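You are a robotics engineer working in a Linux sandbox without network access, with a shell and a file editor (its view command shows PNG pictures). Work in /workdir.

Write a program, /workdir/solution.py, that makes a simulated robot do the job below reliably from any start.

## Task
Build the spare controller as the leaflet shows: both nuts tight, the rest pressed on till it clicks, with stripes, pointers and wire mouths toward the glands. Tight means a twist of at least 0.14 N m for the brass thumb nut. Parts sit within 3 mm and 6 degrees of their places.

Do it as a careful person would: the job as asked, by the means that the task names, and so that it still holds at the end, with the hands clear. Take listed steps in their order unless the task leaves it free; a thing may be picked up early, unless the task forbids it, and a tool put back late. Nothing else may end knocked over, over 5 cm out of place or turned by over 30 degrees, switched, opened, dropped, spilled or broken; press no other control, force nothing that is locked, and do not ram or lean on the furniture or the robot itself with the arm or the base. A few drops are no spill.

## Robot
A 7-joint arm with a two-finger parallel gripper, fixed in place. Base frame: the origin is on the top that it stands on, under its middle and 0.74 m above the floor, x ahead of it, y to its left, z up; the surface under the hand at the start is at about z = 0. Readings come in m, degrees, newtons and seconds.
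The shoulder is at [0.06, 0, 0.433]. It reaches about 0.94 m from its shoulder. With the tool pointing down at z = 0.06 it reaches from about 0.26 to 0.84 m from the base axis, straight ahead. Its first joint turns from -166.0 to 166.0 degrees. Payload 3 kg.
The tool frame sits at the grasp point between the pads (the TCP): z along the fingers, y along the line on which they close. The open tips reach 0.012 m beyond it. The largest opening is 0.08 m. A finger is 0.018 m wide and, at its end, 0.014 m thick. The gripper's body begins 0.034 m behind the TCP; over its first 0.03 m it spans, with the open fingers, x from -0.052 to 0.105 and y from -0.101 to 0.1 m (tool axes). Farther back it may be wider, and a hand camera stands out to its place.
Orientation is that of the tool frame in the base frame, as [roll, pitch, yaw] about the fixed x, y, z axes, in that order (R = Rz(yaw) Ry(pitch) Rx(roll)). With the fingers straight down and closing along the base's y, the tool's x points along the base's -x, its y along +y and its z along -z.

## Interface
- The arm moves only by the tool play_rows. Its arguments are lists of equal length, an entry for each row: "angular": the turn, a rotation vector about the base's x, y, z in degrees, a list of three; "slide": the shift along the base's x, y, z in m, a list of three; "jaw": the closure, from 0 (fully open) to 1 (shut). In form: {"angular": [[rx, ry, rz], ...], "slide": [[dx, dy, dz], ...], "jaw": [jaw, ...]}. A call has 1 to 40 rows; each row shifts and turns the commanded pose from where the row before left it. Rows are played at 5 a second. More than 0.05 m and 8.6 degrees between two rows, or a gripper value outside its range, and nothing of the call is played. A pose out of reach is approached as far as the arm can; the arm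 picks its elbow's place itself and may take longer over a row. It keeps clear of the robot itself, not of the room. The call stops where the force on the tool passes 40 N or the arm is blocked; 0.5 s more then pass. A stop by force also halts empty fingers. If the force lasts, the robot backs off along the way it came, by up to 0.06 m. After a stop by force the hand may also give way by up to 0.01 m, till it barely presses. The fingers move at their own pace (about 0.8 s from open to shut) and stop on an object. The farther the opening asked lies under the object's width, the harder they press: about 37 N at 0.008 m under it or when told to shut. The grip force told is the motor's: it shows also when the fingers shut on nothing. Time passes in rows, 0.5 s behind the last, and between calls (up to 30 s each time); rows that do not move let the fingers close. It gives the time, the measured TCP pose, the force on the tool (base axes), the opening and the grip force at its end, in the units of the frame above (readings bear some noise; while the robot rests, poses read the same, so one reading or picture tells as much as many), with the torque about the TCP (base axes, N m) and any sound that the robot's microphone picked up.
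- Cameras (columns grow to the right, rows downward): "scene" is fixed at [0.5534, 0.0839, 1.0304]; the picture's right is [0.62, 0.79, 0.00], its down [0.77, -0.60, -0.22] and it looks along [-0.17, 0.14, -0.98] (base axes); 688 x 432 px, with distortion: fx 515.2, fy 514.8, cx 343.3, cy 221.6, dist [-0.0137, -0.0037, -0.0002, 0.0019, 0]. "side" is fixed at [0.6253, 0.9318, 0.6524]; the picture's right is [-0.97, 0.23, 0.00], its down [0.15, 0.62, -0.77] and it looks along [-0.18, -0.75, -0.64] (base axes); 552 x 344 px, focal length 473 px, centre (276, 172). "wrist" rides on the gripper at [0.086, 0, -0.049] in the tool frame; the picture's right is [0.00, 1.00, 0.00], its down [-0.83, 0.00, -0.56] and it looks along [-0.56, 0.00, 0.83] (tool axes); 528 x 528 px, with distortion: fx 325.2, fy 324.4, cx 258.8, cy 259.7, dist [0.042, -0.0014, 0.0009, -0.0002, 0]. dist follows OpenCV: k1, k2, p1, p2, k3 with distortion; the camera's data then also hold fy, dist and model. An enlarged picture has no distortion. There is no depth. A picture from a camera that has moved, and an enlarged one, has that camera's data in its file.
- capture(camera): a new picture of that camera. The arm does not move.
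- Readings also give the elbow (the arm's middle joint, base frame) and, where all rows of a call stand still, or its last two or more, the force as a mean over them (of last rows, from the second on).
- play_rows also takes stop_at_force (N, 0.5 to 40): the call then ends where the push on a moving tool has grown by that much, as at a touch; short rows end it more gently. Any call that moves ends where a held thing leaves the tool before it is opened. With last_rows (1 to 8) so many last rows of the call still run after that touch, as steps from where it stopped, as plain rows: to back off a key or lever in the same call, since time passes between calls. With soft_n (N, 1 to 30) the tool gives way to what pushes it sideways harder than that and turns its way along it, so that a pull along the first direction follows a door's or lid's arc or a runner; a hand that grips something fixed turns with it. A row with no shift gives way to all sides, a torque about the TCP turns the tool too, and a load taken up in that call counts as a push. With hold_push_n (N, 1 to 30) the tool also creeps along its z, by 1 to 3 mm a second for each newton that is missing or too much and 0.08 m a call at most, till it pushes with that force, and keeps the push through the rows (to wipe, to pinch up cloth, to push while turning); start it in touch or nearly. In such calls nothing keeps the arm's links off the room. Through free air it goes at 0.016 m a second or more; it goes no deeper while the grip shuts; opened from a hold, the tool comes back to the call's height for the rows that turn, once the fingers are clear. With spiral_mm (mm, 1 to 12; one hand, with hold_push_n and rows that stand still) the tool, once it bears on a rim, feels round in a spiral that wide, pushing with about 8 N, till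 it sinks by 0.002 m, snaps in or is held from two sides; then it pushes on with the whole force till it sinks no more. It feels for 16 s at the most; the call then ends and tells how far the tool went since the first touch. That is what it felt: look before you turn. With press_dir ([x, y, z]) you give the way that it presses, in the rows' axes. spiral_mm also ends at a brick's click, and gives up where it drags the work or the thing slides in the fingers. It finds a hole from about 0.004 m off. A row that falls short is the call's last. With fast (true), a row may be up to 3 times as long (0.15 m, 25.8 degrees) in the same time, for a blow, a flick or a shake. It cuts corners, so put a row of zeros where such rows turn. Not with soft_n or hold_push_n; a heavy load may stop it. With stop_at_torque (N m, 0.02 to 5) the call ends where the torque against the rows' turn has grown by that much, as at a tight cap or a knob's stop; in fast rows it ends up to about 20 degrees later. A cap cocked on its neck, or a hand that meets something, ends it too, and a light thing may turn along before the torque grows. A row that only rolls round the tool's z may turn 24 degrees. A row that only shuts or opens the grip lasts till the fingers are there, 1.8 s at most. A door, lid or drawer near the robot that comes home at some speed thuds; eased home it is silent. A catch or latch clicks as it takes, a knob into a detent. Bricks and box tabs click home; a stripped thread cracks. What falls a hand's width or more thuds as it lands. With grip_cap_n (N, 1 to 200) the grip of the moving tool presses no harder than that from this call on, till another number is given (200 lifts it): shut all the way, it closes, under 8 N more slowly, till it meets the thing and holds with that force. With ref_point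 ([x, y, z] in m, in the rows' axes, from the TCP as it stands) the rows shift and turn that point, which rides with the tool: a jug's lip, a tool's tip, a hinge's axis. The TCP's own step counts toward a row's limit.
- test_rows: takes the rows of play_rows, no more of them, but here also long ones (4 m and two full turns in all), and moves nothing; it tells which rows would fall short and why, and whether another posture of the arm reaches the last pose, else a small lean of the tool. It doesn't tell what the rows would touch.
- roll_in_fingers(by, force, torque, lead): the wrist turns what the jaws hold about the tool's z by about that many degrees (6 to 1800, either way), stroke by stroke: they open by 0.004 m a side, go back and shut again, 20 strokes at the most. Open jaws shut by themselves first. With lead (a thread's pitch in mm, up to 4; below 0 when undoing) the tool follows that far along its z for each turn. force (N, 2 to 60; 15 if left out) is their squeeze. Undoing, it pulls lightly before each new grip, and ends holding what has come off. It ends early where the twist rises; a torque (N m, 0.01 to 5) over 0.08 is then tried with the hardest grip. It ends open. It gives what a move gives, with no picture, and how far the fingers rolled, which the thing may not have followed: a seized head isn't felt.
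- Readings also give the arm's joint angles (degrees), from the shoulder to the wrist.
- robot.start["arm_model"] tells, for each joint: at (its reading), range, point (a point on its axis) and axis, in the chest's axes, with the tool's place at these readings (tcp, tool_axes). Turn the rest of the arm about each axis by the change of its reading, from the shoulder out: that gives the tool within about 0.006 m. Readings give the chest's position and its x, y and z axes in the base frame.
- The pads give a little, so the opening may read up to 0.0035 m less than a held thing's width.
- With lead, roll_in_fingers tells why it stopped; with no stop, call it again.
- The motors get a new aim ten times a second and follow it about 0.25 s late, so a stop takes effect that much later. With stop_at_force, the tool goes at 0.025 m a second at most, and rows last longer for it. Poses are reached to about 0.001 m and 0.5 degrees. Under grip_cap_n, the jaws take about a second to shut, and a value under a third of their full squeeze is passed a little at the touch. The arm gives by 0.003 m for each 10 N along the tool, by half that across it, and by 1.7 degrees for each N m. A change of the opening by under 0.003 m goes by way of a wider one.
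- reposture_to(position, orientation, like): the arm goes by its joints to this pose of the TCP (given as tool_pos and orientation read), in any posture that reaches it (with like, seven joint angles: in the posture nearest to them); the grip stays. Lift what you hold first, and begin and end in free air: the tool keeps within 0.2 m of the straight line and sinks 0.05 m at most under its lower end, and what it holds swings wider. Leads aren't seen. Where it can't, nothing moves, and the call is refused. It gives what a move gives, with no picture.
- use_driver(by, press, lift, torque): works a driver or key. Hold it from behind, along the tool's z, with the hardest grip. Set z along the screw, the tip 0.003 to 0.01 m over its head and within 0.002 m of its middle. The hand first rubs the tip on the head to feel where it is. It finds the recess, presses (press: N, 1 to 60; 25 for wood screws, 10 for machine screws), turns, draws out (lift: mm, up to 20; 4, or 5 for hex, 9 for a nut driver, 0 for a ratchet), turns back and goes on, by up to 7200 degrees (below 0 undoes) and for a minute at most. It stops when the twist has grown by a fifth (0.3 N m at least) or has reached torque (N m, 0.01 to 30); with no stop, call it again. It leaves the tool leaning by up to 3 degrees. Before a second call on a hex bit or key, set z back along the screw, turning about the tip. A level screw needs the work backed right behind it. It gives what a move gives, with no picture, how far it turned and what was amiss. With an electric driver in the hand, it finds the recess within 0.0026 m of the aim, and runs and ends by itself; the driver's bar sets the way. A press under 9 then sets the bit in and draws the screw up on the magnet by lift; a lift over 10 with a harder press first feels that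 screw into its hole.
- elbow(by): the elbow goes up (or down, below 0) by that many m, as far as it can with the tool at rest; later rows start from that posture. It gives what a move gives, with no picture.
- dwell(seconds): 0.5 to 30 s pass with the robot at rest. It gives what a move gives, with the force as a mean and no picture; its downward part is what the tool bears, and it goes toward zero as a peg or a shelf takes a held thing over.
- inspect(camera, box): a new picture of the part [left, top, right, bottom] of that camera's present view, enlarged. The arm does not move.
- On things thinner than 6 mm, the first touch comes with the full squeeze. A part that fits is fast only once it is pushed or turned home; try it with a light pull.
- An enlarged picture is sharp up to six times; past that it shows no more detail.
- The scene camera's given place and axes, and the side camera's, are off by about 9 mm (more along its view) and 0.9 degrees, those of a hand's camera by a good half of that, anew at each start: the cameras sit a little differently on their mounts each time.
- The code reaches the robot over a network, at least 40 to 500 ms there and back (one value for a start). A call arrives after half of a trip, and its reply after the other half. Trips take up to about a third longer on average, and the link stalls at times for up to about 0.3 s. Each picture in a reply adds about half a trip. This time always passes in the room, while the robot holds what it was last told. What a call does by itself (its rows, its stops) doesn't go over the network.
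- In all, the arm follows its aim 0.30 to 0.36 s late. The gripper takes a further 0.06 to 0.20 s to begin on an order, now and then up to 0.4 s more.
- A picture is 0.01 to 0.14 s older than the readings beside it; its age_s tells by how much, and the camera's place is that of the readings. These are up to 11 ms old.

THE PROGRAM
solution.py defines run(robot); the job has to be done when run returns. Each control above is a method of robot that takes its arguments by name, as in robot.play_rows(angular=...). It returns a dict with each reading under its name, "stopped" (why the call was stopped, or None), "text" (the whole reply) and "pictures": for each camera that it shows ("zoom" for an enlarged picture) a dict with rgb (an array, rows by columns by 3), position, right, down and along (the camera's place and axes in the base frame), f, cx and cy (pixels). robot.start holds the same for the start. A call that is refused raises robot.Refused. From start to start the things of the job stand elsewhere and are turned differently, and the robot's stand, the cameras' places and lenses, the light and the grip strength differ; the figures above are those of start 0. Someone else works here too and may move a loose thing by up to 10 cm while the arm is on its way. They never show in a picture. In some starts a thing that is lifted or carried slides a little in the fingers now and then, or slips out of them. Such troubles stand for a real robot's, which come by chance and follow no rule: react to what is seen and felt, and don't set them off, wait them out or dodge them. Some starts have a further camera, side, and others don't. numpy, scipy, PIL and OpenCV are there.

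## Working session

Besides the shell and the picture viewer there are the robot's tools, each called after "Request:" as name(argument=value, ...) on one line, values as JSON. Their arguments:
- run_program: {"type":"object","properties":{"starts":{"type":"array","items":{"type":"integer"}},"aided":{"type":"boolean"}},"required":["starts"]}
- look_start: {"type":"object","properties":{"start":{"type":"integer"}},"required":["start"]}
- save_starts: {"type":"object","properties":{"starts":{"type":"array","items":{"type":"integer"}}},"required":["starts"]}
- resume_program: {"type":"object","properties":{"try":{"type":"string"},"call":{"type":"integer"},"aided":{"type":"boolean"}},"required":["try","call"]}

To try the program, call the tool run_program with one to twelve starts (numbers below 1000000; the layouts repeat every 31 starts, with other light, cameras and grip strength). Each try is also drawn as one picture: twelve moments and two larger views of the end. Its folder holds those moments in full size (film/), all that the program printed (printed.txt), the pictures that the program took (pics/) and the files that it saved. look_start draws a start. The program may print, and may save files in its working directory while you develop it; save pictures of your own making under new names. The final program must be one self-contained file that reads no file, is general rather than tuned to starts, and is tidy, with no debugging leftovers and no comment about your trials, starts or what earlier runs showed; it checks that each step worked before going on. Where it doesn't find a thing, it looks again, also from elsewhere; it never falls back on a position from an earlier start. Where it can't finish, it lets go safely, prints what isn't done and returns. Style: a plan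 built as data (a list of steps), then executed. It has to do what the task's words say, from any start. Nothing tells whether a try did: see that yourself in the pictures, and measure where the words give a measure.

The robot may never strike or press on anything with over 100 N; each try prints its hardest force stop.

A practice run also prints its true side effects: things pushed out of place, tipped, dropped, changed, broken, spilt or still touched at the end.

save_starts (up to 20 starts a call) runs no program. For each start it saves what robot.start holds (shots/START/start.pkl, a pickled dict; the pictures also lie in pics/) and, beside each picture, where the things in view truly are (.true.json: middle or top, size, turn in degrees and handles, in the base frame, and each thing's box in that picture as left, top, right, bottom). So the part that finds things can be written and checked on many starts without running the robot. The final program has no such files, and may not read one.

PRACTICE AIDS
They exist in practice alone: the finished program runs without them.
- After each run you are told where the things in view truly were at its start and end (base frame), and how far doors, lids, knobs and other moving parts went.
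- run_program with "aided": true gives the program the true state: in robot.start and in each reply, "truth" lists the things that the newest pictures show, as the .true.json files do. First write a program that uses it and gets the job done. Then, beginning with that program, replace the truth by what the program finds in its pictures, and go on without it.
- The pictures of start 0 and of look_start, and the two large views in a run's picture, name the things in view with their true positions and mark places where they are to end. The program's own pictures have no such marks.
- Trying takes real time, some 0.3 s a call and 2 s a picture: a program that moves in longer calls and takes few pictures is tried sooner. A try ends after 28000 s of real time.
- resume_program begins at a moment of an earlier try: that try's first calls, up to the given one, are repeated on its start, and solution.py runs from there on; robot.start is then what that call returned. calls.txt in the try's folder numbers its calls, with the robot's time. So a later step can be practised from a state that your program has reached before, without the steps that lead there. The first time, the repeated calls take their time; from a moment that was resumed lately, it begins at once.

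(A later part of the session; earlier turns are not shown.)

```bash
cd /workdir; grep -h "MB" runs/03[3-6]*/printed.txt | grep end | awk '{print $(NF-1)}' | tr '\n' ' '; for r in 137 75; do grep -E "pick|grasp|confirm" runs/043_start$r/full.txt | sed 's/the force on the tool changed.*got/TOUCH/' | cut -c1-230; done; grep -B8 "study black \[86" runs/043_start44/full.txt | cut -c1-140; grep -n -A42 "^def find_part" src/07_colour.py
```

```text
470 487 469 469 468 472 468 469 470 469 470 470 479 470 470 471 467 477 470 469 478 286 >> grasp knob [862. 178.   9.] 26.9 lean 45 w 16 bite 4.4 spare 2.3 
111 230 pick/go 25  [854.9 187.1  83.5] t45 F[-2.4, 1.1, 6.4] w80.2  ## J[31, 79, -23, 54, -34, 38, -83] T[-0.3, 0.14, -0.16] g0.1
112 232 pick 1 {'grip_cap_n': 200} [854.9 185.5  80.1] t45 F[0.0, -0.1, -0.1] w20.9  ## J[31, 79, -23, 54, -34, 37, -82] T[0.01, -0.01, 0.0] g0.0
>> confirm knob [ 0.1 -0.6  0.   0.   0.   1.6] 0.35 1.45 err [1.  0.1 0.1] yaw 2 tilt 0/0
114 234 pick/come_down 9 {'stop_at_force': 5} [855.9 182.8  49.6] t45 F[0.3, 0.6, 0.4] w20.9  ## J[29, 84, -23, 49, -34, 36, -83] T[0.02, 0.01, -0.03] g0.0
115 238 pick 16 {'stop_at_force': 4} [856.7 183.6  30.3] t45 F[-0.7, 0.1, -0.2] w20.9 stopped in row 12: TOUCH ## J[28, 90, -23, 41, -33, 38, -84] T[-0.01, -0.02, 0.01] g0.0
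>> grasp knob [862. 178.   9.] 31.9 lean 45 w 16 bite 4.4 spare 2.3 
123 264 pick/go 31  [854.2 181.3  80.4] t45 F[-0.6, -0.2, 0.4] w20.9  ## J[17, 77, 2, 53, -65, 45, -74] T[0.02, -0.01, 0.02] g0.1
124 265 pick 1 {'grip_cap_n': 200} [854.2 181.3  80.5] t45 F[0.0, 0.5, 0.2] w20.9  ## J[17, 77, 2, 53, -65, 45, -74] T[0.01, -0.02, 0.01] g0.0
>> confirm knob [ 0.4 -0.6  0.   0.   0.   1.3] 0.34 1.43 err [ 1.1  0.  -0.2] yaw 2 tilt 0/0
126 268 pick/come_down 9 {'stop_at_force': 5} [854.8 183.1  50.8] t45 F[-0.1, 0.1, 0.3] w20.9  ## J[17, 82, 2, 47, -64, 44, -76] T[-0.03, 0.0, 0.02] g0.2
129 274 pick 16 {'stop_at_force': 4} [855.6 182.5  25.9] t45 F[0.2, 1.4, -0.2] w20.9 stopped in row 14: TOUCH ## J[17, 89, 2, 38, -63, 45, -78] T[-0.01, -0.02, -0.02] g0.1
>> grasp knob [862. 178.   9.] 36.9 lean 45 w 16 bite 4.4 spare 2.3 
138 299 pick/go 13  [854.8 183.5  80.2] t45 F[-0.5, 0.6, -0.6] w20.9  ## J[38, 83, -38, 56, -13, 33, -91] T[0.03, 0.02, 0.01] g0.0
139 300 pick 1 {'grip_cap_n': 200} [854.8 183.5  80.2] t45 F[0.1, 0.4, 0.6] w20.9  ## J[38, 83, -38, 56, -13, 33, -91] T[0.06, -0.01, -0.01] g0.1
>> confirm knob [ 0.4 -0.2  0.   0.   0.   1.1] 0.34 1.4 err [1.2 0.3 0.1] yaw 1 tilt 0/0
141 303 pick/come_down 9 {'stop_at_force': 5} [855.1 183.3  50.7] t45 F[0.3, 0.4, 0.5] w20.9  ## J[36, 88, -37, 51, -13, 33, -90] T[0.05, -0.02, -0.02] g0.2
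143 308 pick 16 {'stop_at_force': 4} [855.8 182.9  20.8] t45 F[0.4, -0.4, -0.3] w20.9  ## J[32, 95, -37, 39, -13, 37, -89] T[-0.01, 0.03, 0.03] g0.0
144 310 pick 1 {'grip_cap_n': 200} [855.9 183.1  20.9] t45 F[0.0, 0.3, 0.2] w14.5  ## J[32, 95, -37, 39, -13, 37, -89] T[0.01, -0.01, 0.0] g36.2
145 311 pick 3  [855.8 182.8  32.8] t45 F[-0.1, -0.4, -0.6] w14.5  ## J[34, 92, -37, 45, -13, 35, -89] T[0.07, 0.01, -0.02] g36.3
146 313 pick 4  [855.6 182.7  81.4] t45 F[-0.9, 0.1, 0.6] w14.5  ## J[39, 83, -38, 57, -11, 32, -93] T[-0.03, 0.02, 0.03] g36.2
>> grasp knob [862. 178.   9.] 26.9 lean 45 w 16 bite 4.4 spare 2.3 
121 234 pick/go 31  [854.7 185.7  83.1] t45 F[-2.1, 2.2, 5.7] w80.2  ## J[19, 77, -2, 52, -60, 45, -75] T[-0.32, 0.16, -0.13] g0.0
122 236 pick 1 {'grip_cap_n': 200} [855.  184.   78.8] t45 F[0.0, 0.3, 0.0] w20.8  ## J[19, 78, -2, 52, -60, 44, -75] T[-0.01, -0.01, 0.01] g0.1
>> confirm knob [ 0.6 -0.4  0.  -0.  -0.   1.6] 0.32 1.66 err [ 1.3  0.9 -0. ] yaw 2 tilt 0/0
124 239 pick/come_down 9 {'stop_at_force': 5} [856.2 183.1  49.3] t45 F[0.3, 0.0, -0.2] w20.8  ## J[19, 83, -2, 46, -60, 43, -76] T[-0.02, 0.03, 0.01] g0.2
125 242 pick 17 {'stop_at_force': 4} [856.4 182.9  26.9] t45 F[-0.2, 0.7, 0.0] w20.8 stopped in row 14: TOUCH ## J[19, 90, -2, 38, -58, 44, -79] T[0.05, -0.04, 0.01] g0.2
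>> grasp knob [862. 178.   9.] 31.9 lean 45 w 16 bite 4.4 spare 2.3 
134 267 pick/go 17  [855.7 184.   78.9] t45 F[0.1, -0.2, 0.6] w20.8  ## J[38, 84, -38, 56, -12, 33, -91] T[-0.01, 0.02, -0.02] g0.0
135 268 pick 1 {'grip_cap_n': 200} [855.7 184.   78.8] t45 F[0.3, 0.4, 0.7] w20.8  ## J[38, 84, -38, 56, -12, 33, -91] T[-0.03, 0.0, 0.0] g0.1
>> confirm knob [-0.  -0.5  0.  -0.  -0.   1.3] 0.34 1.62 err [0.8 0.6 0.2] yaw 2 tilt 0/0
137 271 pick/come_down 9 {'stop_at_force': 5} [855.  182.8  49.1] t45 F[0.4, 0.2, 0.9] w20.8  ## J[36, 88, -38, 51, -12, 32, -90] T[0.02, 0.02, -0.01] g0.1
138 275 pick 16 {'stop_at_force': 4} [855.3 182.9  24.5] t45 F[-0.7, 0.9, 0.5] w20.8 stopped in row 15: TOUCH ## J[34, 93, -37, 42, -12, 35, -90] T[0.0, 0.0, -0.02] g0.1
>> grasp knob [862. 178.   9.] 36.7 lean 45 w 16 bite 4.4 spare 2.3 
146 299 pick/go 21  [856.2 184.7  79.2] t45 F[-0.6, 0.4, 1.2] w20.8  ## J[35, 82, -32, 55, -20, 34, -88] T[-0.02, 0.01, 0.02] g0.1
147 301 pick/go reposture_to  [855.8 183.7  78.7] t45 F[0.0, 0.1, -0.6] w20.8  ## J[22, 77, -7, 53, -55, 41, -77] T[0.04, 0.0, 0.04] g0.1
148 302 pick 1 {'grip_cap_n': 200} [855.7 183.9  78.6] t45 F[0.7, -0.1, 0.1] w20.8  ## J[22, 77, -7, 53, -55, 41, -77] T[0.0, -0.02, -0.03] g0.1
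>> confirm knob [ 0.4 -0.2  0.  -0.  -0.   1.1] 0.34 1.59 err [1.1 0.8 0.4] yaw 2 tilt 0/0
150 304 pick/come_down 9 {'stop_at_force': 5} [855.8 183.6  48.9] t45 F[-0.2, -0.4, -0.4] w20.8  ## J[21, 83, -7, 47, -54, 40, -78] T[-0.01, 0.01, -0.01] g0.0
151 308 pick 16 {'stop_at_force': 4} [855.4 183.9  20.3] t45 F[0.6, 0.2, 1.1] w20.5  ## J[20, 91, -7, 37, -52, 42, -80] T[-0.04, 0.03, 0.0] g0.2
152 310 pick 1 {'grip_cap_n': 200} [855.4 183.9  19.4] t45 F[0.7, 0.0, 0.3] w14.5  ## J[20, 91, -7, 36, -52, 42, -80] T[-0.04, -0.03, -0.01] g24.2
153 311 pick 3  [855.4 183.6  31.6] t45 F[0.0, 0.2, 0.4] w14.5  ## J[21, 87, -7, 42, -53, 41, -79] T[0.01, 0.0, 0.02] g24.2
154 313 pick 5  [855.2 183.8  79.8] t45 F[0.6, 1.0, 0.4] w14.5  ## J[22, 77, -8, 54, -55, 40, -77] T[-0.04, 0.04, -0.01] g23.9
>> study green [254. 140.  13.] 2-way plug [255. 142.  16.] t0 err [-0.2  0.6  0.3] yaw 1 tilt 0/0 like 1.94 sup 0.44
88 171 study/go 8  [398.4 260.4 154.2] t0 F[-0.3, -0.3, 0.0] w80.2  ## J[28, 16, 8, 150, -9, 14, -16] T[0.02, -0.03, 0.01] g0.1
90 174 study/go 12  [500.4 415.1 155.9] t20 F[0.0, 0.2, 0.1] w80.2  ## J[35, 40, 6, 100, 11, 55, 32] T[0.01, -0.01, 0.02] g0.0
92 177 study/go 9  [368.8 349.2 153.8] t0 F[0.3, 0.3, 0.3] w80.2  ## J[54, 20, -4, 143, 5, 18, 75] T[0.03, -0.01, 0.01] g0.0
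>> study black [428. 320.   4.] knob [428. 321.   9.] t0 err [0.4 0.5 0.3] yaw 1 tilt 0/0 like 1.71 sup 0.47
94 182 study/go 18  [831.  170.8 209.4] t20 F[-0.2, 0.3, 0.0] w80.2  ## J[16, 51, -4, 81, -3, 29, 17] T[-0.01, 0.0, -0.01] g0.1
96 186 study/go 12  [822.8 230.8 161.5] t0 F[0.1, -0.3, 0.0] w80.2  ## J[21, 72, -10, 43, 11, 65, 73] T[-0.01, 0.03, 0.0] g0.0
98 189 study/go 8  [768.7 109.7 176.1] t20 F[0.6, -0.3, 0.2] w80.2  ## J[26, 45, -17, 98, -4, 24, 48] T[-0.01, 0.05, 0.02] g0.1
>> study black [860. 176.  13.] knob [861. 178.   8.] t180 err [ 0.3  1.  -0.7] yaw -180 tilt 180/0 like 1.91 sup 0.43
298:def find_part(kinds, views, place, others, ground):
299-    """The best fits of parts of these kinds near a place; best first."""
300-    guesses, fits = {kind: guess_part(kind, views, place, ground) for kind in kinds}, []
301-    for kind, (resting, free, score) in guesses.items():
302-        if score > max(0, 0.8 * max(guess[2] for guess in guesses.values())):
303-            first = [judge_part(kind, views, pose, others, ground) for pose in distinct(kind, resting + free, 5, 8)]
304-            best = max(first, key=lambda fit: fit.worth).pose
305-            turned = best @ shift(kind.centre) @ (ROUND_TURNS if kind.is_round else CUBE_TURNS) @ shift(-kind.centre)
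306-            jitter = np.array([0.3, 0.3, 0.3, 1, 1, 1]) * (1 if kind.is_round else 3)
307-            turned = climb(kind.shape, turned, views, jitter, (24, 12), 2500, 3, 6)[0]
308-            fits += first + [judge_part(kind, views, pose, others, ground)
309-                             for pose in distinct(kind, [best, *turned], 4, 12)[1:]]
310-    for best in sorted(fits, key=lambda fit: -fit.worth)[:1]:
311-        longer = [(kind, (kind.size[0] - best.kind.size[0]) / 2) for kind in kinds if kind.size[1:] == best.kind.size[1:]]
312-        fits += [judge_part(kind, views, best.pose @ shift(side * by, 0, 0), others, ground)
313-                 for kind, by in longer if by for side in (-1, 1)]
314-    return sorted(fits, key=lambda fit: -fit.worth)
315-
316-
317-def find_stripe(pose, view):
318-    """A capacitor's pose spun to where a view shows the stripe on its top, if it shows it plainly."""
319-    spins = np.arange(0, 360, 2)
320-    rings = np.array([ring(Z * 33.9, diameter, len(spins)) for diameter in (19.4, 20.2, 21)])
321-    light = np.log(sample(view.blurred(0.7), view.project(apply(pose, rings))).mean(2).min(0) + 4)
322-    light = np.clip(light - np.median(light), 0, 0.4)
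323-    window = (np.abs(spins - 180) < 26) - 0.5 * (np.abs(spins - 180) < 52)
324-    contrasts = np.array([np.roll(window, k - len(spins) // 2) @ light for k in range(len(spins))]) / 13
325-    best = (contrasts - 0.015 * np.sin(np.radians(spins))).argmax()
326-    plain = contrasts[best] > np.clip(0.06 + 3 * contrasts[spins == 270], 0.06, 0.22)  # a gleam may look like the stripe
327-    return pose @ turn(Z * (spins[best] + 90)) if plain else pose
328-
329-
330-def find_spin(kind, pose, view, fingers):
331-    """An upright round part's pose, spun a little to where a view shows its stripe or pointer, if it shows it plainly."""
332-    poses = np.array([pose @ turn(Z * spin) for spin in (0, *range(-36, 37, 3))])
333-    scores = paint_scores(painted_skin(kind.shape, 5000), poses, [view], fingers).sum(1)
334-    return poses[scores.argmax()] if scores.max() > scores[0] + (150 if kind is CAPACITOR else 10) else pose
335-
336-
337-def fit_seated(kind, seat, views, others):
338-    """A thing's pose in or just over a seat, spun as its marks show, and whether it is plainly seen there."""
339-    def refined(pose, reaches):
340-        pose, support = fit_edges(kind.shape, pose, views, reaches, (2, 2, 3, 3, 3, 5), others=others)
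```

```bash
cd /workdir; ls; wc -l src/*; cat mk; grep -n "def pick" -A90 src/*.py | head -200
```

```text
dev
keep
mk
pics
res
runs
shots
solution.py
src
start0
tab.py
   218 src/01_geom.py
   126 src/02_models.py
   182 src/03_view.py
    68 src/04_world.py
    73 src/05_kinematics.py
   184 src/06_arm.py
   360 src/07_colour.py
   368 src/08_scene.py
   347 src/09_grasps.py
   272 src/10_skills.py
   151 src/11_plan.py
  2349 total
#!/bin/sh
cat src/*.py "$@" > solution.py
src/10_skills.py:74:    def pick(self, grasp):
src/10_skills.py-75-        arm, scene, thing, hold = self.arm, self.scene, grasp.thing, grasp.hold
src/10_skills.py-76-        with self.trying(thing.pose @ inverse(hold.pose)) as tool:
src/10_skills.py-77-            self.go_over(tool)
src/10_skills.py-78-            arm.grip(hold.width + 2 * grasp.spare)
src/10_skills.py-79-            scene.confirm(thing)
src/10_skills.py-80-            if not self.close_on(thing, hold, grasp.spare):
src/10_skills.py-81-                scene.lose(thing, "wasn't caught by the fingers")
src/10_skills.py-82-        scene.things.remove(thing)
src/10_skills.py-83-        self.forget_click(thing.pose)
src/10_skills.py-84-        arm.rise(12, step=4)
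src/10_skills.py-85-        plate, outward = Terrain([(PLATE.bulk, np.eye(4))]), unit(thing.centre * (1, 1, 0))
src/10_skills.py-86-        edges = apply(thing.pose, thing.kind.shape.edges.points)
src/10_skills.py-87-        clear = next(by for by in itertools.count(0, 5) if plate.under(edges + by * outward, 6).max() < 50)
src/10_skills.py-88-        if clear:  # it lies partly under the robot's plate
src/10_skills.py-89-            arm.glide(above(arm.aim, 15), shift(clear * outward) @ above(arm.aim, 15), step=5, stop_at_force=5)
src/10_skills.py-90-        arm.rise(HOVER - 12, step=12)
src/10_skills.py-91-
src/10_skills.py-92-    def drag(self, board):
src/10_skills.py-93-        """Draw the board out of a corner under the shut fingers; tell whether there was a way to try it."""
src/10_skills.py-94-        arm, path = self.arm, self.planner.drag_path(board)
src/10_skills.py-95-        if path:
src/10_skills.py-96-            self.go_over(path[0])
src/10_skills.py-97-            self.scene.confirm(board)
src/10_skills.py-98-            arm.grip(0, self.FIRM)
src/10_skills.py-99-            self.come_down(path[0], 8)
src/10_skills.py-100-            self.planner.failed.append(path[0])  # so that it isn't done over and over in one place
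src/10_skills.py-101-            if abs(arm.feel(above(path[0], -5), 3, 1) - 4) < 3.5:
src/10_skills.py-102-                arm.glide(shift(path[1][:3, 3] - path[0][:3, 3]) @ arm.aim, step=2,
src/10_skills.py-103-                          hold_push_n=4, press_dir=[0, 0, -1], stop_at_force=25)
src/10_skills.py-104-                board.pose = shift((arm.pose[:3, 3] - path[0][:3, 3]) * (1, 1, 0)) @ board.pose
src/10_skills.py-105-            arm.aim = arm.pose
src/10_skills.py-106-            arm.rise(HOVER, step=6)
src/10_skills.py-107-            self.scene.restudy(board)
src/10_skills.py-108-        return bool(path)
src/10_skills.py-109-
src/10_skills.py-110-    def examine(self, sure=True):
src/10_skills.py-111-        """Bring the hold up to date. It turns rough if it isn't square, or if it is neither seen nor sure."""
src/10_skills.py-112-        arm, kind = self.arm, self.arm.load.kind
src/10_skills.py-113-        pose, support = self.scene.measure_hold()
src/10_skills.py-114-        hold = Hold(kind, pose if support > 0.18 else arm.load.pose)
src/10_skills.py-115-        known = (sure or support > 0.18) and abs(arm.opening + 1 - hold.width) < 3.5
src/10_skills.py-116-        arm.load = hold if known else Hold(kind, hold.pose, arm.opening)
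src/10_skills.py-117-
src/10_skills.py-118-    def swivel(self, path):
src/10_skills.py-119-        """Turn the load upright in a light grip by stroking its pins against the case's wall."""
src/10_skills.py-120-        arm, lean = self.arm, self.arm.load.lean
src/10_skills.py-121-        self.come_down(path[0], 0)
src/10_skills.py-122-        arm.grip(0, self.LIGHT)
src/10_skills.py-123-        jammed = not arm.glide(*path[1:], step=5, bend=5, stop_at_force=10) and "force" in arm.stopped
src/10_skills.py-124-        arm.grip(0, self.FIRM)
src/10_skills.py-125-        arm.load = arm.load.swivelled(0 if jammed else lean)
src/10_skills.py-126-        arm.rise(HOVER, step=12)
src/10_skills.py-127-        self.examine(sure=False)
src/10_skills.py-128-        if jammed:  # that may have twisted it between the pads
src/10_skills.py-129-            arm.load = Hold(arm.load.kind, arm.load.pose, arm.opening)
src/10_skills.py-130-        if jammed or arm.load.lean > max(lean / 2, 20):
src/10_skills.py-131-            self.planner.failed.append(path[0])
src/10_skills.py-132-
src/10_skills.py-133-    def let_go(self, spare):
src/10_skills.py-134-        """Open the fingers by that much on each side and lift the hand; the load is then a thing on its own."""
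src/10_skills.py-135-        arm = self.arm
src/10_skills.py-136-        arm.relax()
src/10_skills.py-137-        thing, width, arm.load = self.scene.add(arm.load.kind, arm.pose @ arm.load.pose), arm.load.width, None
src/10_skills.py-138-        arm.grip(max(width, arm.opening) + 2 * spare)
src/10_skills.py-139-        arm.rise(24, step=4)
src/10_skills.py-140-        arm.rise(HOVER - 24, step=12)
src/10_skills.py-141-        return thing
src/10_skills.py-142-
src/10_skills.py-143-    def set_down(self):
src/10_skills.py-144-        """Put the load on a clear piece of the table."""
src/10_skills.py-145-        arm, tool = self.arm, self.planner.resting_place(self.arm.load)
src/10_skills.py-146-        self.go_over(tool)
src/10_skills.py-147-        arm.feel(above(tool, 14 if arm.load.rough else 8), 4, 4)
src/10_skills.py-148-        if not arm.stopped:
src/10_skills.py-149-            arm.feel(above(tool, -6), 2.5, 1)
src/10_skills.py-150-        self.scene.restudy(self.let_go(5))
src/10_skills.py-151-
src/10_skills.py-152-    def set_down_here(self):
src/10_skills.py-153-        """Put the load on whatever is under it."""
src/10_skills.py-154-        self.arm.feel(above(self.arm.aim, -self.arm.aim[2, 3]), 3, 4)
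src/10_skills.py-155-        self.let_go(5)
src/10_skills.py-156-
src/10_skills.py-157-    def enter(self, seat, within):
src/10_skills.py-158-        """Lower the load into or onto its seat, feeling for the way in; tell whether it got that near."""
src/10_skills.py-159-        arm, hold = self.arm, self.arm.load
src/10_skills.py-160-        tool = seat @ inverse(hold.pose)
src/10_skills.py-161-        self.come_down(tool, hold.kind.entry + 3)
src/10_skills.py-162-        if arm.feel(above(tool, -1), 4, 1) > within:
src/10_skills.py-163-            arm.play(arm.STILL.repeat(3, 0), hold_push_n=10, spiral_mm=4, press_dir=[0, 0, -1])
src/10_skills.py-164-            arm.aim = arm.pose
```

```bash
cd /workdir; cat src/10_skills.py src/11_plan.py
```

```text
# ---------------------------------------------------------------- handling

def in_seat(kind, pose, seat):
    """Whether a thing at that pose is home in a seat. Pins set a part's turn, so it only has to be the right way round."""
    x, y, z = apply(inverse(seat), pose[:3, 3])
    level = angle(pose[:3, 2], seat[:3, 2]) < 4.5
    return np.hypot(x, y) < 3.2 and abs(z) < 2.2 and level and unlikeness(kind, pose, seat) < (20 if len(kind.pins) else 5.5)


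def on_stud(_, pose, seat):
    x, y, z = apply(inverse(seat), pose[:3, 3])
    return np.hypot(x, y) < 4 and z < 9 and angle(pose[:3, 2], seat[:3, 2]) < 12


class Fitter:
    """Takes things up, turns them and puts them in their places."""

    LIGHT, GENTLE, FIRM = 4, 15, 200  # limits of the grip: for a swivel, for a rough hold, and none
    PRESS, HARD_PRESS = 24, 32  # the forces with which a part is pressed home: in the fingers, and under their tips
    TIGHT, NUT_GRIP = 0.18, 30  # the twist for a nut in N m, and a grip that slips before the thread could suffer

    def __init__(self, robot):
        self.arm = Arm(robot)
        self.scene = Scene(self.arm)
        self.planner = Planner(self.scene)
        self.clicks = []  # the seats in which a part was heard to click home

    def clicked(self, seat):
        return any(gap(seat, other)[0] < 8 for other in self.clicks)

    def forget_click(self, place):
        self.clicks = [seat for seat in self.clicks if gap(seat, place)[0] > 8]

    @contextlib.contextmanager
    def trying(self, tool, trouble=Trouble):
        """Have the planner shun a pose of the tool if that sort of trouble comes of it."""
        count = len(self.planner.failed)
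        try:
            yield tool
        except trouble:
            self.planner.failed[count:] = [tool]
            raise

    def go_over(self, tool):
        with self.trying(tool, Unreachable):
            self.scene.go(above(tool))

    def come_down(self, tool, short):
        """From above, stop that far short of a pose and get exactly over it."""
        if self.arm.feel(above(tool, short), 5, 4) > 3:
            self.planner.failed.append(tool)
            raise Trouble("something is under the hand")
        self.arm.settle(above(tool, short))

    def close_on(self, thing, hold, spare):
        """Lower the open fingers round a thing and shut them; tell whether they hold it."""
        arm, tool = self.arm, thing.pose @ inverse(hold.pose)
        self.come_down(tool, 30)
        if arm.feel(tool, 4, 2) > 3:
            return False
        if arm.stopped:
            arm.rise(0.8)
        arm.grip(0, self.GENTLE if hold.rough else self.FIRM)
        square = -4 < arm.opening - hold.width < 2.5
        if not (square or thing.kind in PARTS and 5 < arm.opening < hold.width + 2 * spare - 1):
            arm.grip(hold.width + 2 * spare)
            return False
        pose = shift(apply(inverse(arm.pose), tool[:3, 3]) * (1, 0, 1)) @ hold.pose
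        arm.load = Hold(thing.kind, pose, None if square and not hold.rough else arm.opening)
        return True

    def pick(self, grasp):
        arm, scene, thing, hold = self.arm, self.scene, grasp.thing, grasp.hold
        with self.trying(thing.pose @ inverse(hold.pose)) as tool:
            self.go_over(tool)
            arm.grip(hold.width + 2 * grasp.spare)
            scene.confirm(thing)
            if not self.close_on(thing, hold, grasp.spare):
                scene.lose(thing, "wasn't caught by the fingers")
        scene.things.remove(thing)
        self.forget_click(thing.pose)
        arm.rise(12, step=4)
        plate, outward = Terrain([(PLATE.bulk, np.eye(4))]), unit(thing.centre * (1, 1, 0))
        edges = apply(thing.pose, thing.kind.shape.edges.points)
        clear = next(by for by in itertools.count(0, 5) if plate.under(edges + by * outward, 6).max() < 50)
        if clear:  # it lies partly under the robot's plate
            arm.glide(above(arm.aim, 15), shift(clear * outward) @ above(arm.aim, 15), step=5, stop_at_force=5)
        arm.rise(HOVER - 12, step=12)

    def drag(self, board):
        """Draw the board out of a corner under the shut fingers; tell whether there was a way to try it."""
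        arm, path = self.arm, self.planner.drag_path(board)
        if path:
            self.go_over(path[0])
            self.scene.confirm(board)
            arm.grip(0, self.FIRM)
            self.come_down(path[0], 8)
            self.planner.failed.append(path[0])  # so that it isn't done over and over in one place
            if abs(arm.feel(above(path[0], -5), 3, 1) - 4) < 3.5:
                arm.glide(shift(path[1][:3, 3] - path[0][:3, 3]) @ arm.aim, step=2,
                          hold_push_n=4, press_dir=[0, 0, -1], stop_at_force=25)
                board.pose = shift((arm.pose[:3, 3] - path[0][:3, 3]) * (1, 1, 0)) @ board.pose
            arm.aim = arm.pose
            arm.rise(HOVER, step=6)
            self.scene.restudy(board)
        return bool(path)

    def examine(self, sure=True):
        """Bring the hold up to date. It turns rough if it isn't square, or if it is neither seen nor sure."""
        arm, kind = self.arm, self.arm.load.kind
        pose, support = self.scene.measure_hold()
        hold = Hold(kind, pose if support > 0.18 else arm.load.pose)
        known = (sure or support > 0.18) and abs(arm.opening + 1 - hold.width) < 3.5
        arm.load = hold if known else Hold(kind, hold.pose, arm.opening)

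    def swivel(self, path):
        """Turn the load upright in a light grip by stroking its pins against the case's wall."""
        arm, lean = self.arm, self.arm.load.lean
        self.come_down(path[0], 0)
        arm.grip(0, self.LIGHT)
        jammed = not arm.glide(*path[1:], step=5, bend=5, stop_at_force=10) and "force" in arm.stopped
        arm.grip(0, self.FIRM)
        arm.load = arm.load.swivelled(0 if jammed else lean)
        arm.rise(HOVER, step=12)
        self.examine(sure=False)
        if jammed:  # that may have twisted it between the pads
            arm.load = Hold(arm.load.kind, arm.load.pose, arm.opening)
        if jammed or arm.load.lean > max(lean / 2, 20):
            self.planner.failed.append(path[0])

    def let_go(self, spare):
        """Open the fingers by that much on each side and lift the hand; the load is then a thing on its own."""
        arm = self.arm
        arm.relax()
        thing, width, arm.load = self.scene.add(arm.load.kind, arm.pose @ arm.load.pose), arm.load.width, None
        arm.grip(max(width, arm.opening) + 2 * spare)
        arm.rise(24, step=4)
        arm.rise(HOVER - 24, step=12)
        return thing

    def set_down(self):
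        """Put the load on a clear piece of the table."""
        arm, tool = self.arm, self.planner.resting_place(self.arm.load)
        self.go_over(tool)
        arm.feel(above(tool, 14 if arm.load.rough else 8), 4, 4)
        if not arm.stopped:
            arm.feel(above(tool, -6), 2.5, 1)
        self.scene.restudy(self.let_go(5))

    def set_down_here(self):
        """Put the load on whatever is under it."""
        self.arm.feel(above(self.arm.aim, -self.arm.aim[2, 3]), 3, 4)
        self.let_go(5)

    def enter(self, seat, within):
        """Lower the load into or onto its seat, feeling for the way in; tell whether it got that near."""
        arm, hold = self.arm, self.arm.load
        tool = seat @ inverse(hold.pose)
        self.come_down(tool, hold.kind.entry + 3)
        if arm.feel(above(tool, -1), 4, 1) > within:
            arm.play(arm.STILL.repeat(3, 0), hold_push_n=10, spiral_mm=4, press_dir=[0, 0, -1])
            arm.aim = arm.pose
        x, y, z = arm.pose[:3, 3] - tool[:3, 3]
        return -3 < z < within and np.hypot(x, y) < 4.5

    def press_in(self, seat):
        """Enter the load and press it down; tell whether it clicked or at least stayed firm in the fingers."""
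        arm, hold = self.arm, self.arm.load
        arm.clicked, level = False, (seat @ inverse(hold.pose))[2, 3]
        self.forget_click(seat)
        entered = self.enter(seat, hold.kind.entry - 2)
        if entered and not arm.clicked:
            arm.feel(above(arm.aim, level - 11 - arm.aim[2, 3]), self.PRESS, 1)
            arm.relax()
        self.clicks += [seat] * arm.clicked
        return arm.clicked or entered and arm.pose[2, 3] > level - 2

    def bring(self, seats, put):
        """Get the load into one of the seats by that means and return the seat, or else park it or set it down."""
        arm, scene, first = self.arm, self.scene, self.arm.load
        examined, holder, swivels, misses = False, None, 0, 0
        for _ in range(16):
            way, tools = self.planner.next_move(arm.load, seats, swivels)
            kind, place = arm.load.kind, tools[0] @ arm.load.pose
            if way == "table" or misses == 4:
                break
            if way == "holder" and not holder:
                holder = scene.of(HOLDERS[kind][0])[0]
                scene.restudy(holder)
            elif not (examined and max(gap(above(tools[0]), arm.pose)) < 10):
                self.go_over(tools[0])
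                self.examine()
                examined = True
            elif way == "swivel":
                self.swivel(tools)
                examined, swivels = False, swivels + 1
            elif way == "seat" and put(place):
                return place
            elif way == "holder" and self.enter(place, kind.entry - 3):
                return scene.restudy(self.let_go(4))
            else:
                arm.rise(30, step=6)
                if kind is CAPACITOR:  # with its stripe hidden, its spin is only roughly known
                    arm.load = Hold(kind, arm.load.pose @ turn(Z * (12, -24, 12, 0)[misses]))
                if misses > (kind is CAPACITOR):
                    self.planner.failed.append(tools[0])
                examined, misses = False, misses + 1
        self.planner.vain += [first] * bool(len(seats))
        return self.set_down()

    def fetch(self, things, seats=(), put=None):
        """Take up the handiest of these things and bring it to a seat, which is returned, or out of the way."""
        seats = ways_round(things[0].kind, seats)
        grasp = min((self.planner.grasp_for(thing, seats) for thing in things), key=lambda grasp: grasp.cost)
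        if np.linalg.norm(grasp.thing.centre - self.scene.case.centre) > 350:
            self.scene.scout(grasp.thing.centre)
            grasp = self.planner.grasp_for(grasp.thing, seats)
        misses = sum(np.linalg.norm(tool[:2, 3] - grasp.thing.centre[:2]) < 15 for tool in self.planner.failed)
        if grasp.thing.kind is BOARD and (grasp.cost == np.inf or misses % 4 == 3) and self.drag(grasp.thing):
            return None
        if grasp.cost == np.inf:
            self.scene.lose(grasp.thing, "leaves the fingers no room")
        self.pick(grasp)
        return self.bring(seats, put)

    def press_with_tips(self, part, seat):
        """Press a part home with the shut fingers."""
        arm, top = self.arm, apply(seat, Z * (part.kind.size[2] + TIP))
        tools = np.array([shift(top) @ pointing_down(side) for side in range(0, 360, 15)])
        terrain = self.scene.terrain(part)
        tool = self.planner.handiest(tools, sunk(terrain, tools, 0, 1) + sunk(terrain, tools, 0, 4) / 10)
        self.go_over(tool)
        arm.grip(0, self.FIRM)
        self.come_down(tool, part.kind.entry + 6)
        arm.clicked = False
        arm.feel(above(tool, -13), self.HARD_PRESS, 1)
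        self.clicks += [seat] * arm.clicked
        arm.glide(above(tool), step=6)

    def screw(self, seat):
        """Run down the nut that sits on its stud, stroke by stroke; tell whether it got tight."""
        arm, (tool, stroke), resisted = self.arm, self.planner.stroke(apply(seat, 23.5 * Z)), 0
        self.go_over(tool)
        arm.grip(30)
        self.come_down(tool, 0)
        for _ in range(3300 // stroke + 2):
            arm.roll(-stroke, 0, self.NUT_GRIP, stop_at_torque=self.TIGHT)
            if not 15 < arm.opening < 22:
                break
            resisted += "torque" in arm.stopped or arm.torque[2] > 0.16
            arm.roll((heading(tool[:3, 0]) - heading(arm.aim[:3, 0]) + 20) % 360 - 20, 30)
            if resisted == 2:
                break
        arm.grip(30)
        arm.rise(HOVER, step=8)
        return resisted == 2

    def sits(self, thing, seat, count=2):
        """Whether new views show a thing in its seat; a doubt is put to more views. A thing not near it is lost."""
        scene, kind, views = self.scene, thing.kind, []
        looks = scene.looks(apply(seat, kind.shape.middle), 250, 2 * kind.shape.radius + 30, slant=40)
        for _ in range(2):
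            views += itertools.islice(looks, count)
            pose, seen = fit_seated(kind, seat, views, scene.around(thing.centre, but=thing))
            if seen and in_seat(kind, pose, seat):
                break
        if not seen:
            scene.lose(thing, "isn't in its place")
        thing.pose = pose
        return in_seat(kind, pose, seat)


# ---------------------------------------------------------------- the job

class Job(Fitter):
    """The steps of the leaflet. Each either ends with its work checked or raises Trouble."""

    ATTEMPTS = 14

    def take_stock(self):
        self.scene.take_stock()

    def on_site(self):
        """The loose parts that lie in the case or on the board."""
        sites = [(inverse(site.pose), (96, 65) if site.kind is CASE else (83, 52)) for site in self.scene.of(CASE, BOARD)]
        return [part for part in self.scene.loose(*PARTS)
                if any((np.abs(apply(back, part.centre)[:2]) < half).all() for back, half in sites)]

    def supply(self, kind, seats, put, is_in=in_seat):
        """Get a loose thing of that kind into one of the seats, clearing the site for it; return it and its seat."""
        scene = self.scene
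        for _ in range(12):
            for thing, seat in itertools.product(scene.loose(kind), seats):
                if is_in(kind, thing.pose, seat):
                    return thing, seat
            if strays := [part for part in self.on_site() if part.kind is not kind]:
                self.fetch(strays)
                continue
            if not scene.loose(kind):
                scene.search_table()
            if not scene.loose(kind):
                raise Trouble(f"no {kind.name} is to be seen")
            if kind is BOARD:
                scene.restudy(scene.loose(BOARD)[0])
            seat = self.fetch(self.on_site() or scene.loose(kind), seats, put)
            if seat is not None:
                return self.let_go(2.2 if put == self.press_in else 4), seat
        raise Trouble(f"no way was found to get the {kind.name} into its place")

    def free_seats(self, kind, places):
        seats = [self.scene.of(BOARD)[0].pose @ shift(place) for place in places]
        taken = [part.seat for part in self.scene.of(kind) if not part.loose]
        return [seat for seat in seats if all(gap(seat, other)[0] > 8 for other in taken)]

    def set_board(self):
        board, seat = self.supply(BOARD, [self.scene.case.pose @ shift(0, 0, POST)], lambda seat: self.enter(seat, 3))
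        if not self.sits(board, seat, 3):
            raise Trouble("the board doesn't lie on its posts")
        board.seat = seat

    def fasten(self, kind, *places):
        while seats := self.free_seats(kind, places):
            nut, seat = self.supply(kind, seats, lambda seat: self.enter(seat, 7), on_stud)
            tight = self.screw(seat)
            if not (self.sits(nut, seat) and tight):
                raise Trouble("the nut isn't tight on the board")
            nut.seat = seat

    def check_board(self):
        """Measure the board where the nuts have left it."""
        board = self.scene.of(BOARD)[0]
        views = self.scene.look(4, board.centre, 250, 240, spin=2)
        pose, seen = fit_seated(BOARD, board.pose, views, self.scene.around(board.centre, but=board))
        if not (seen and in_seat(BOARD, pose, board.seat)):
            raise Trouble("the board isn't seen on its posts")
        board.pose = pose

    def press_on(self, kind, *places):
        while seats := self.free_seats(kind, places):
            part, seat = self.supply(kind, seats, self.press_in)
            if not (self.clicked(seat) and self.sits(part, seat)):
                self.press_with_tips(part, seat)
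                if not self.sits(part, seat):
                    raise Trouble(f"the {kind.name} doesn't sit in its place")
            if not self.clicked(seat):
                self.fetch([part])
                raise Trouble(f"the {kind.name} didn't click and was taken off again")
            part.pose = part.seat = seat

    def check_parts(self, *steps):
        """Look the pressed parts over, and do these steps again for any that has left its seat."""
        scene = self.scene
        views = scene.look(3, scene.of(BOARD)[0].centre + 10 * Z, 230, 190)
        for part in [part for part in scene.of(*PARTS) if not part.loose and part.kind is not NUT]:
            pose, seen = fit_seated(part.kind, part.seat, views, scene.around(part.centre, but=part))
            if not (seen and in_seat(part.kind, pose, part.seat)):
                seat, part.seat = part.seat, None
                part.seat = seat if self.sits(part, seat) else None
        for step in steps:
            step.action(self, *step.arguments)

    def recover(self, place):
        """Get the hand empty, and look again at what lies round the place of a trouble."""
        place = self.arm.pose[:3, 3] if place is None else place
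        if self.arm.load:
            self.set_down()
        if self.scene.case:
            self.scene.search_round(place)

    def perform(self, step):
        """Do a step, recovering from what goes wrong; tell whether it got done."""
        trouble = None
        for _ in range(self.ATTEMPTS):
            try:
                if trouble:
                    self.recover(getattr(trouble, "place", None))
                step.action(self, *step.arguments)
                return True
            except (Trouble, ValueError, self.arm.robot.Refused) as new:  # a fit fails by ValueError if it gets no views
                print(f"{step.title}: {new}")
                trouble = new.with_traceback(None)
        return False

    def withdraw(self):
        """Leave the hand empty and high above the table."""
        for put_away in (self.set_down, self.set_down, self.set_down_here, self.set_down_here):
            with contextlib.suppress(Trouble):
                if self.arm.load:
                    put_away()
                self.scene.go(turn(Z * heading(self.arm.pose[:3, 3])) @ shift(430, 0, 330) @ pointing_down(180), slack=40)
                return


def step(title, action, *arguments):
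    return SimpleNamespace(title=title, action=action, arguments=arguments)


PRESSINGS = [  # places are in the board's frame
    step("both capacitors", Job.press_on, CAPACITOR, (-36, 33, SOCKET), (-4, 33, SOCKET)),
    step("relay", Job.press_on, RELAY, (-52, -2, SOCKET)),
    step("fuse", Job.press_on, FUSE, (38, 0, SOCKET)),
    step("two-way plug", Job.press_on, PLUGS[2], (-50, -36, SOCKET)),
    step("three-way plug", Job.press_on, PLUGS[3], (-12, -36, SOCKET)),
    step("four-way plug", Job.press_on, PLUGS[4], (32, -36, SOCKET)),
    step("both knobs", Job.press_on, KNOB, (34, 34, 10.5), (66, 34, 10.5)),
]
PLAN = [
    step("find the things", Job.take_stock),
    step("board onto the studs", Job.set_board),
    step("both nuts tight", Job.fasten, NUT, *((x, y, 2) for x, y in STUDS)),
    step("check of the board", Job.check_board),
    *PRESSINGS,
    step("last check", Job.check_parts, *PRESSINGS),
]


def run(robot):
    job = Job(robot)
    left = list(itertools.dropwhile(job.perform, PLAN))
    job.withdraw()
    print("Not done: " + "; ".join(step.title for step in left) if left else "The controller is built.")
```

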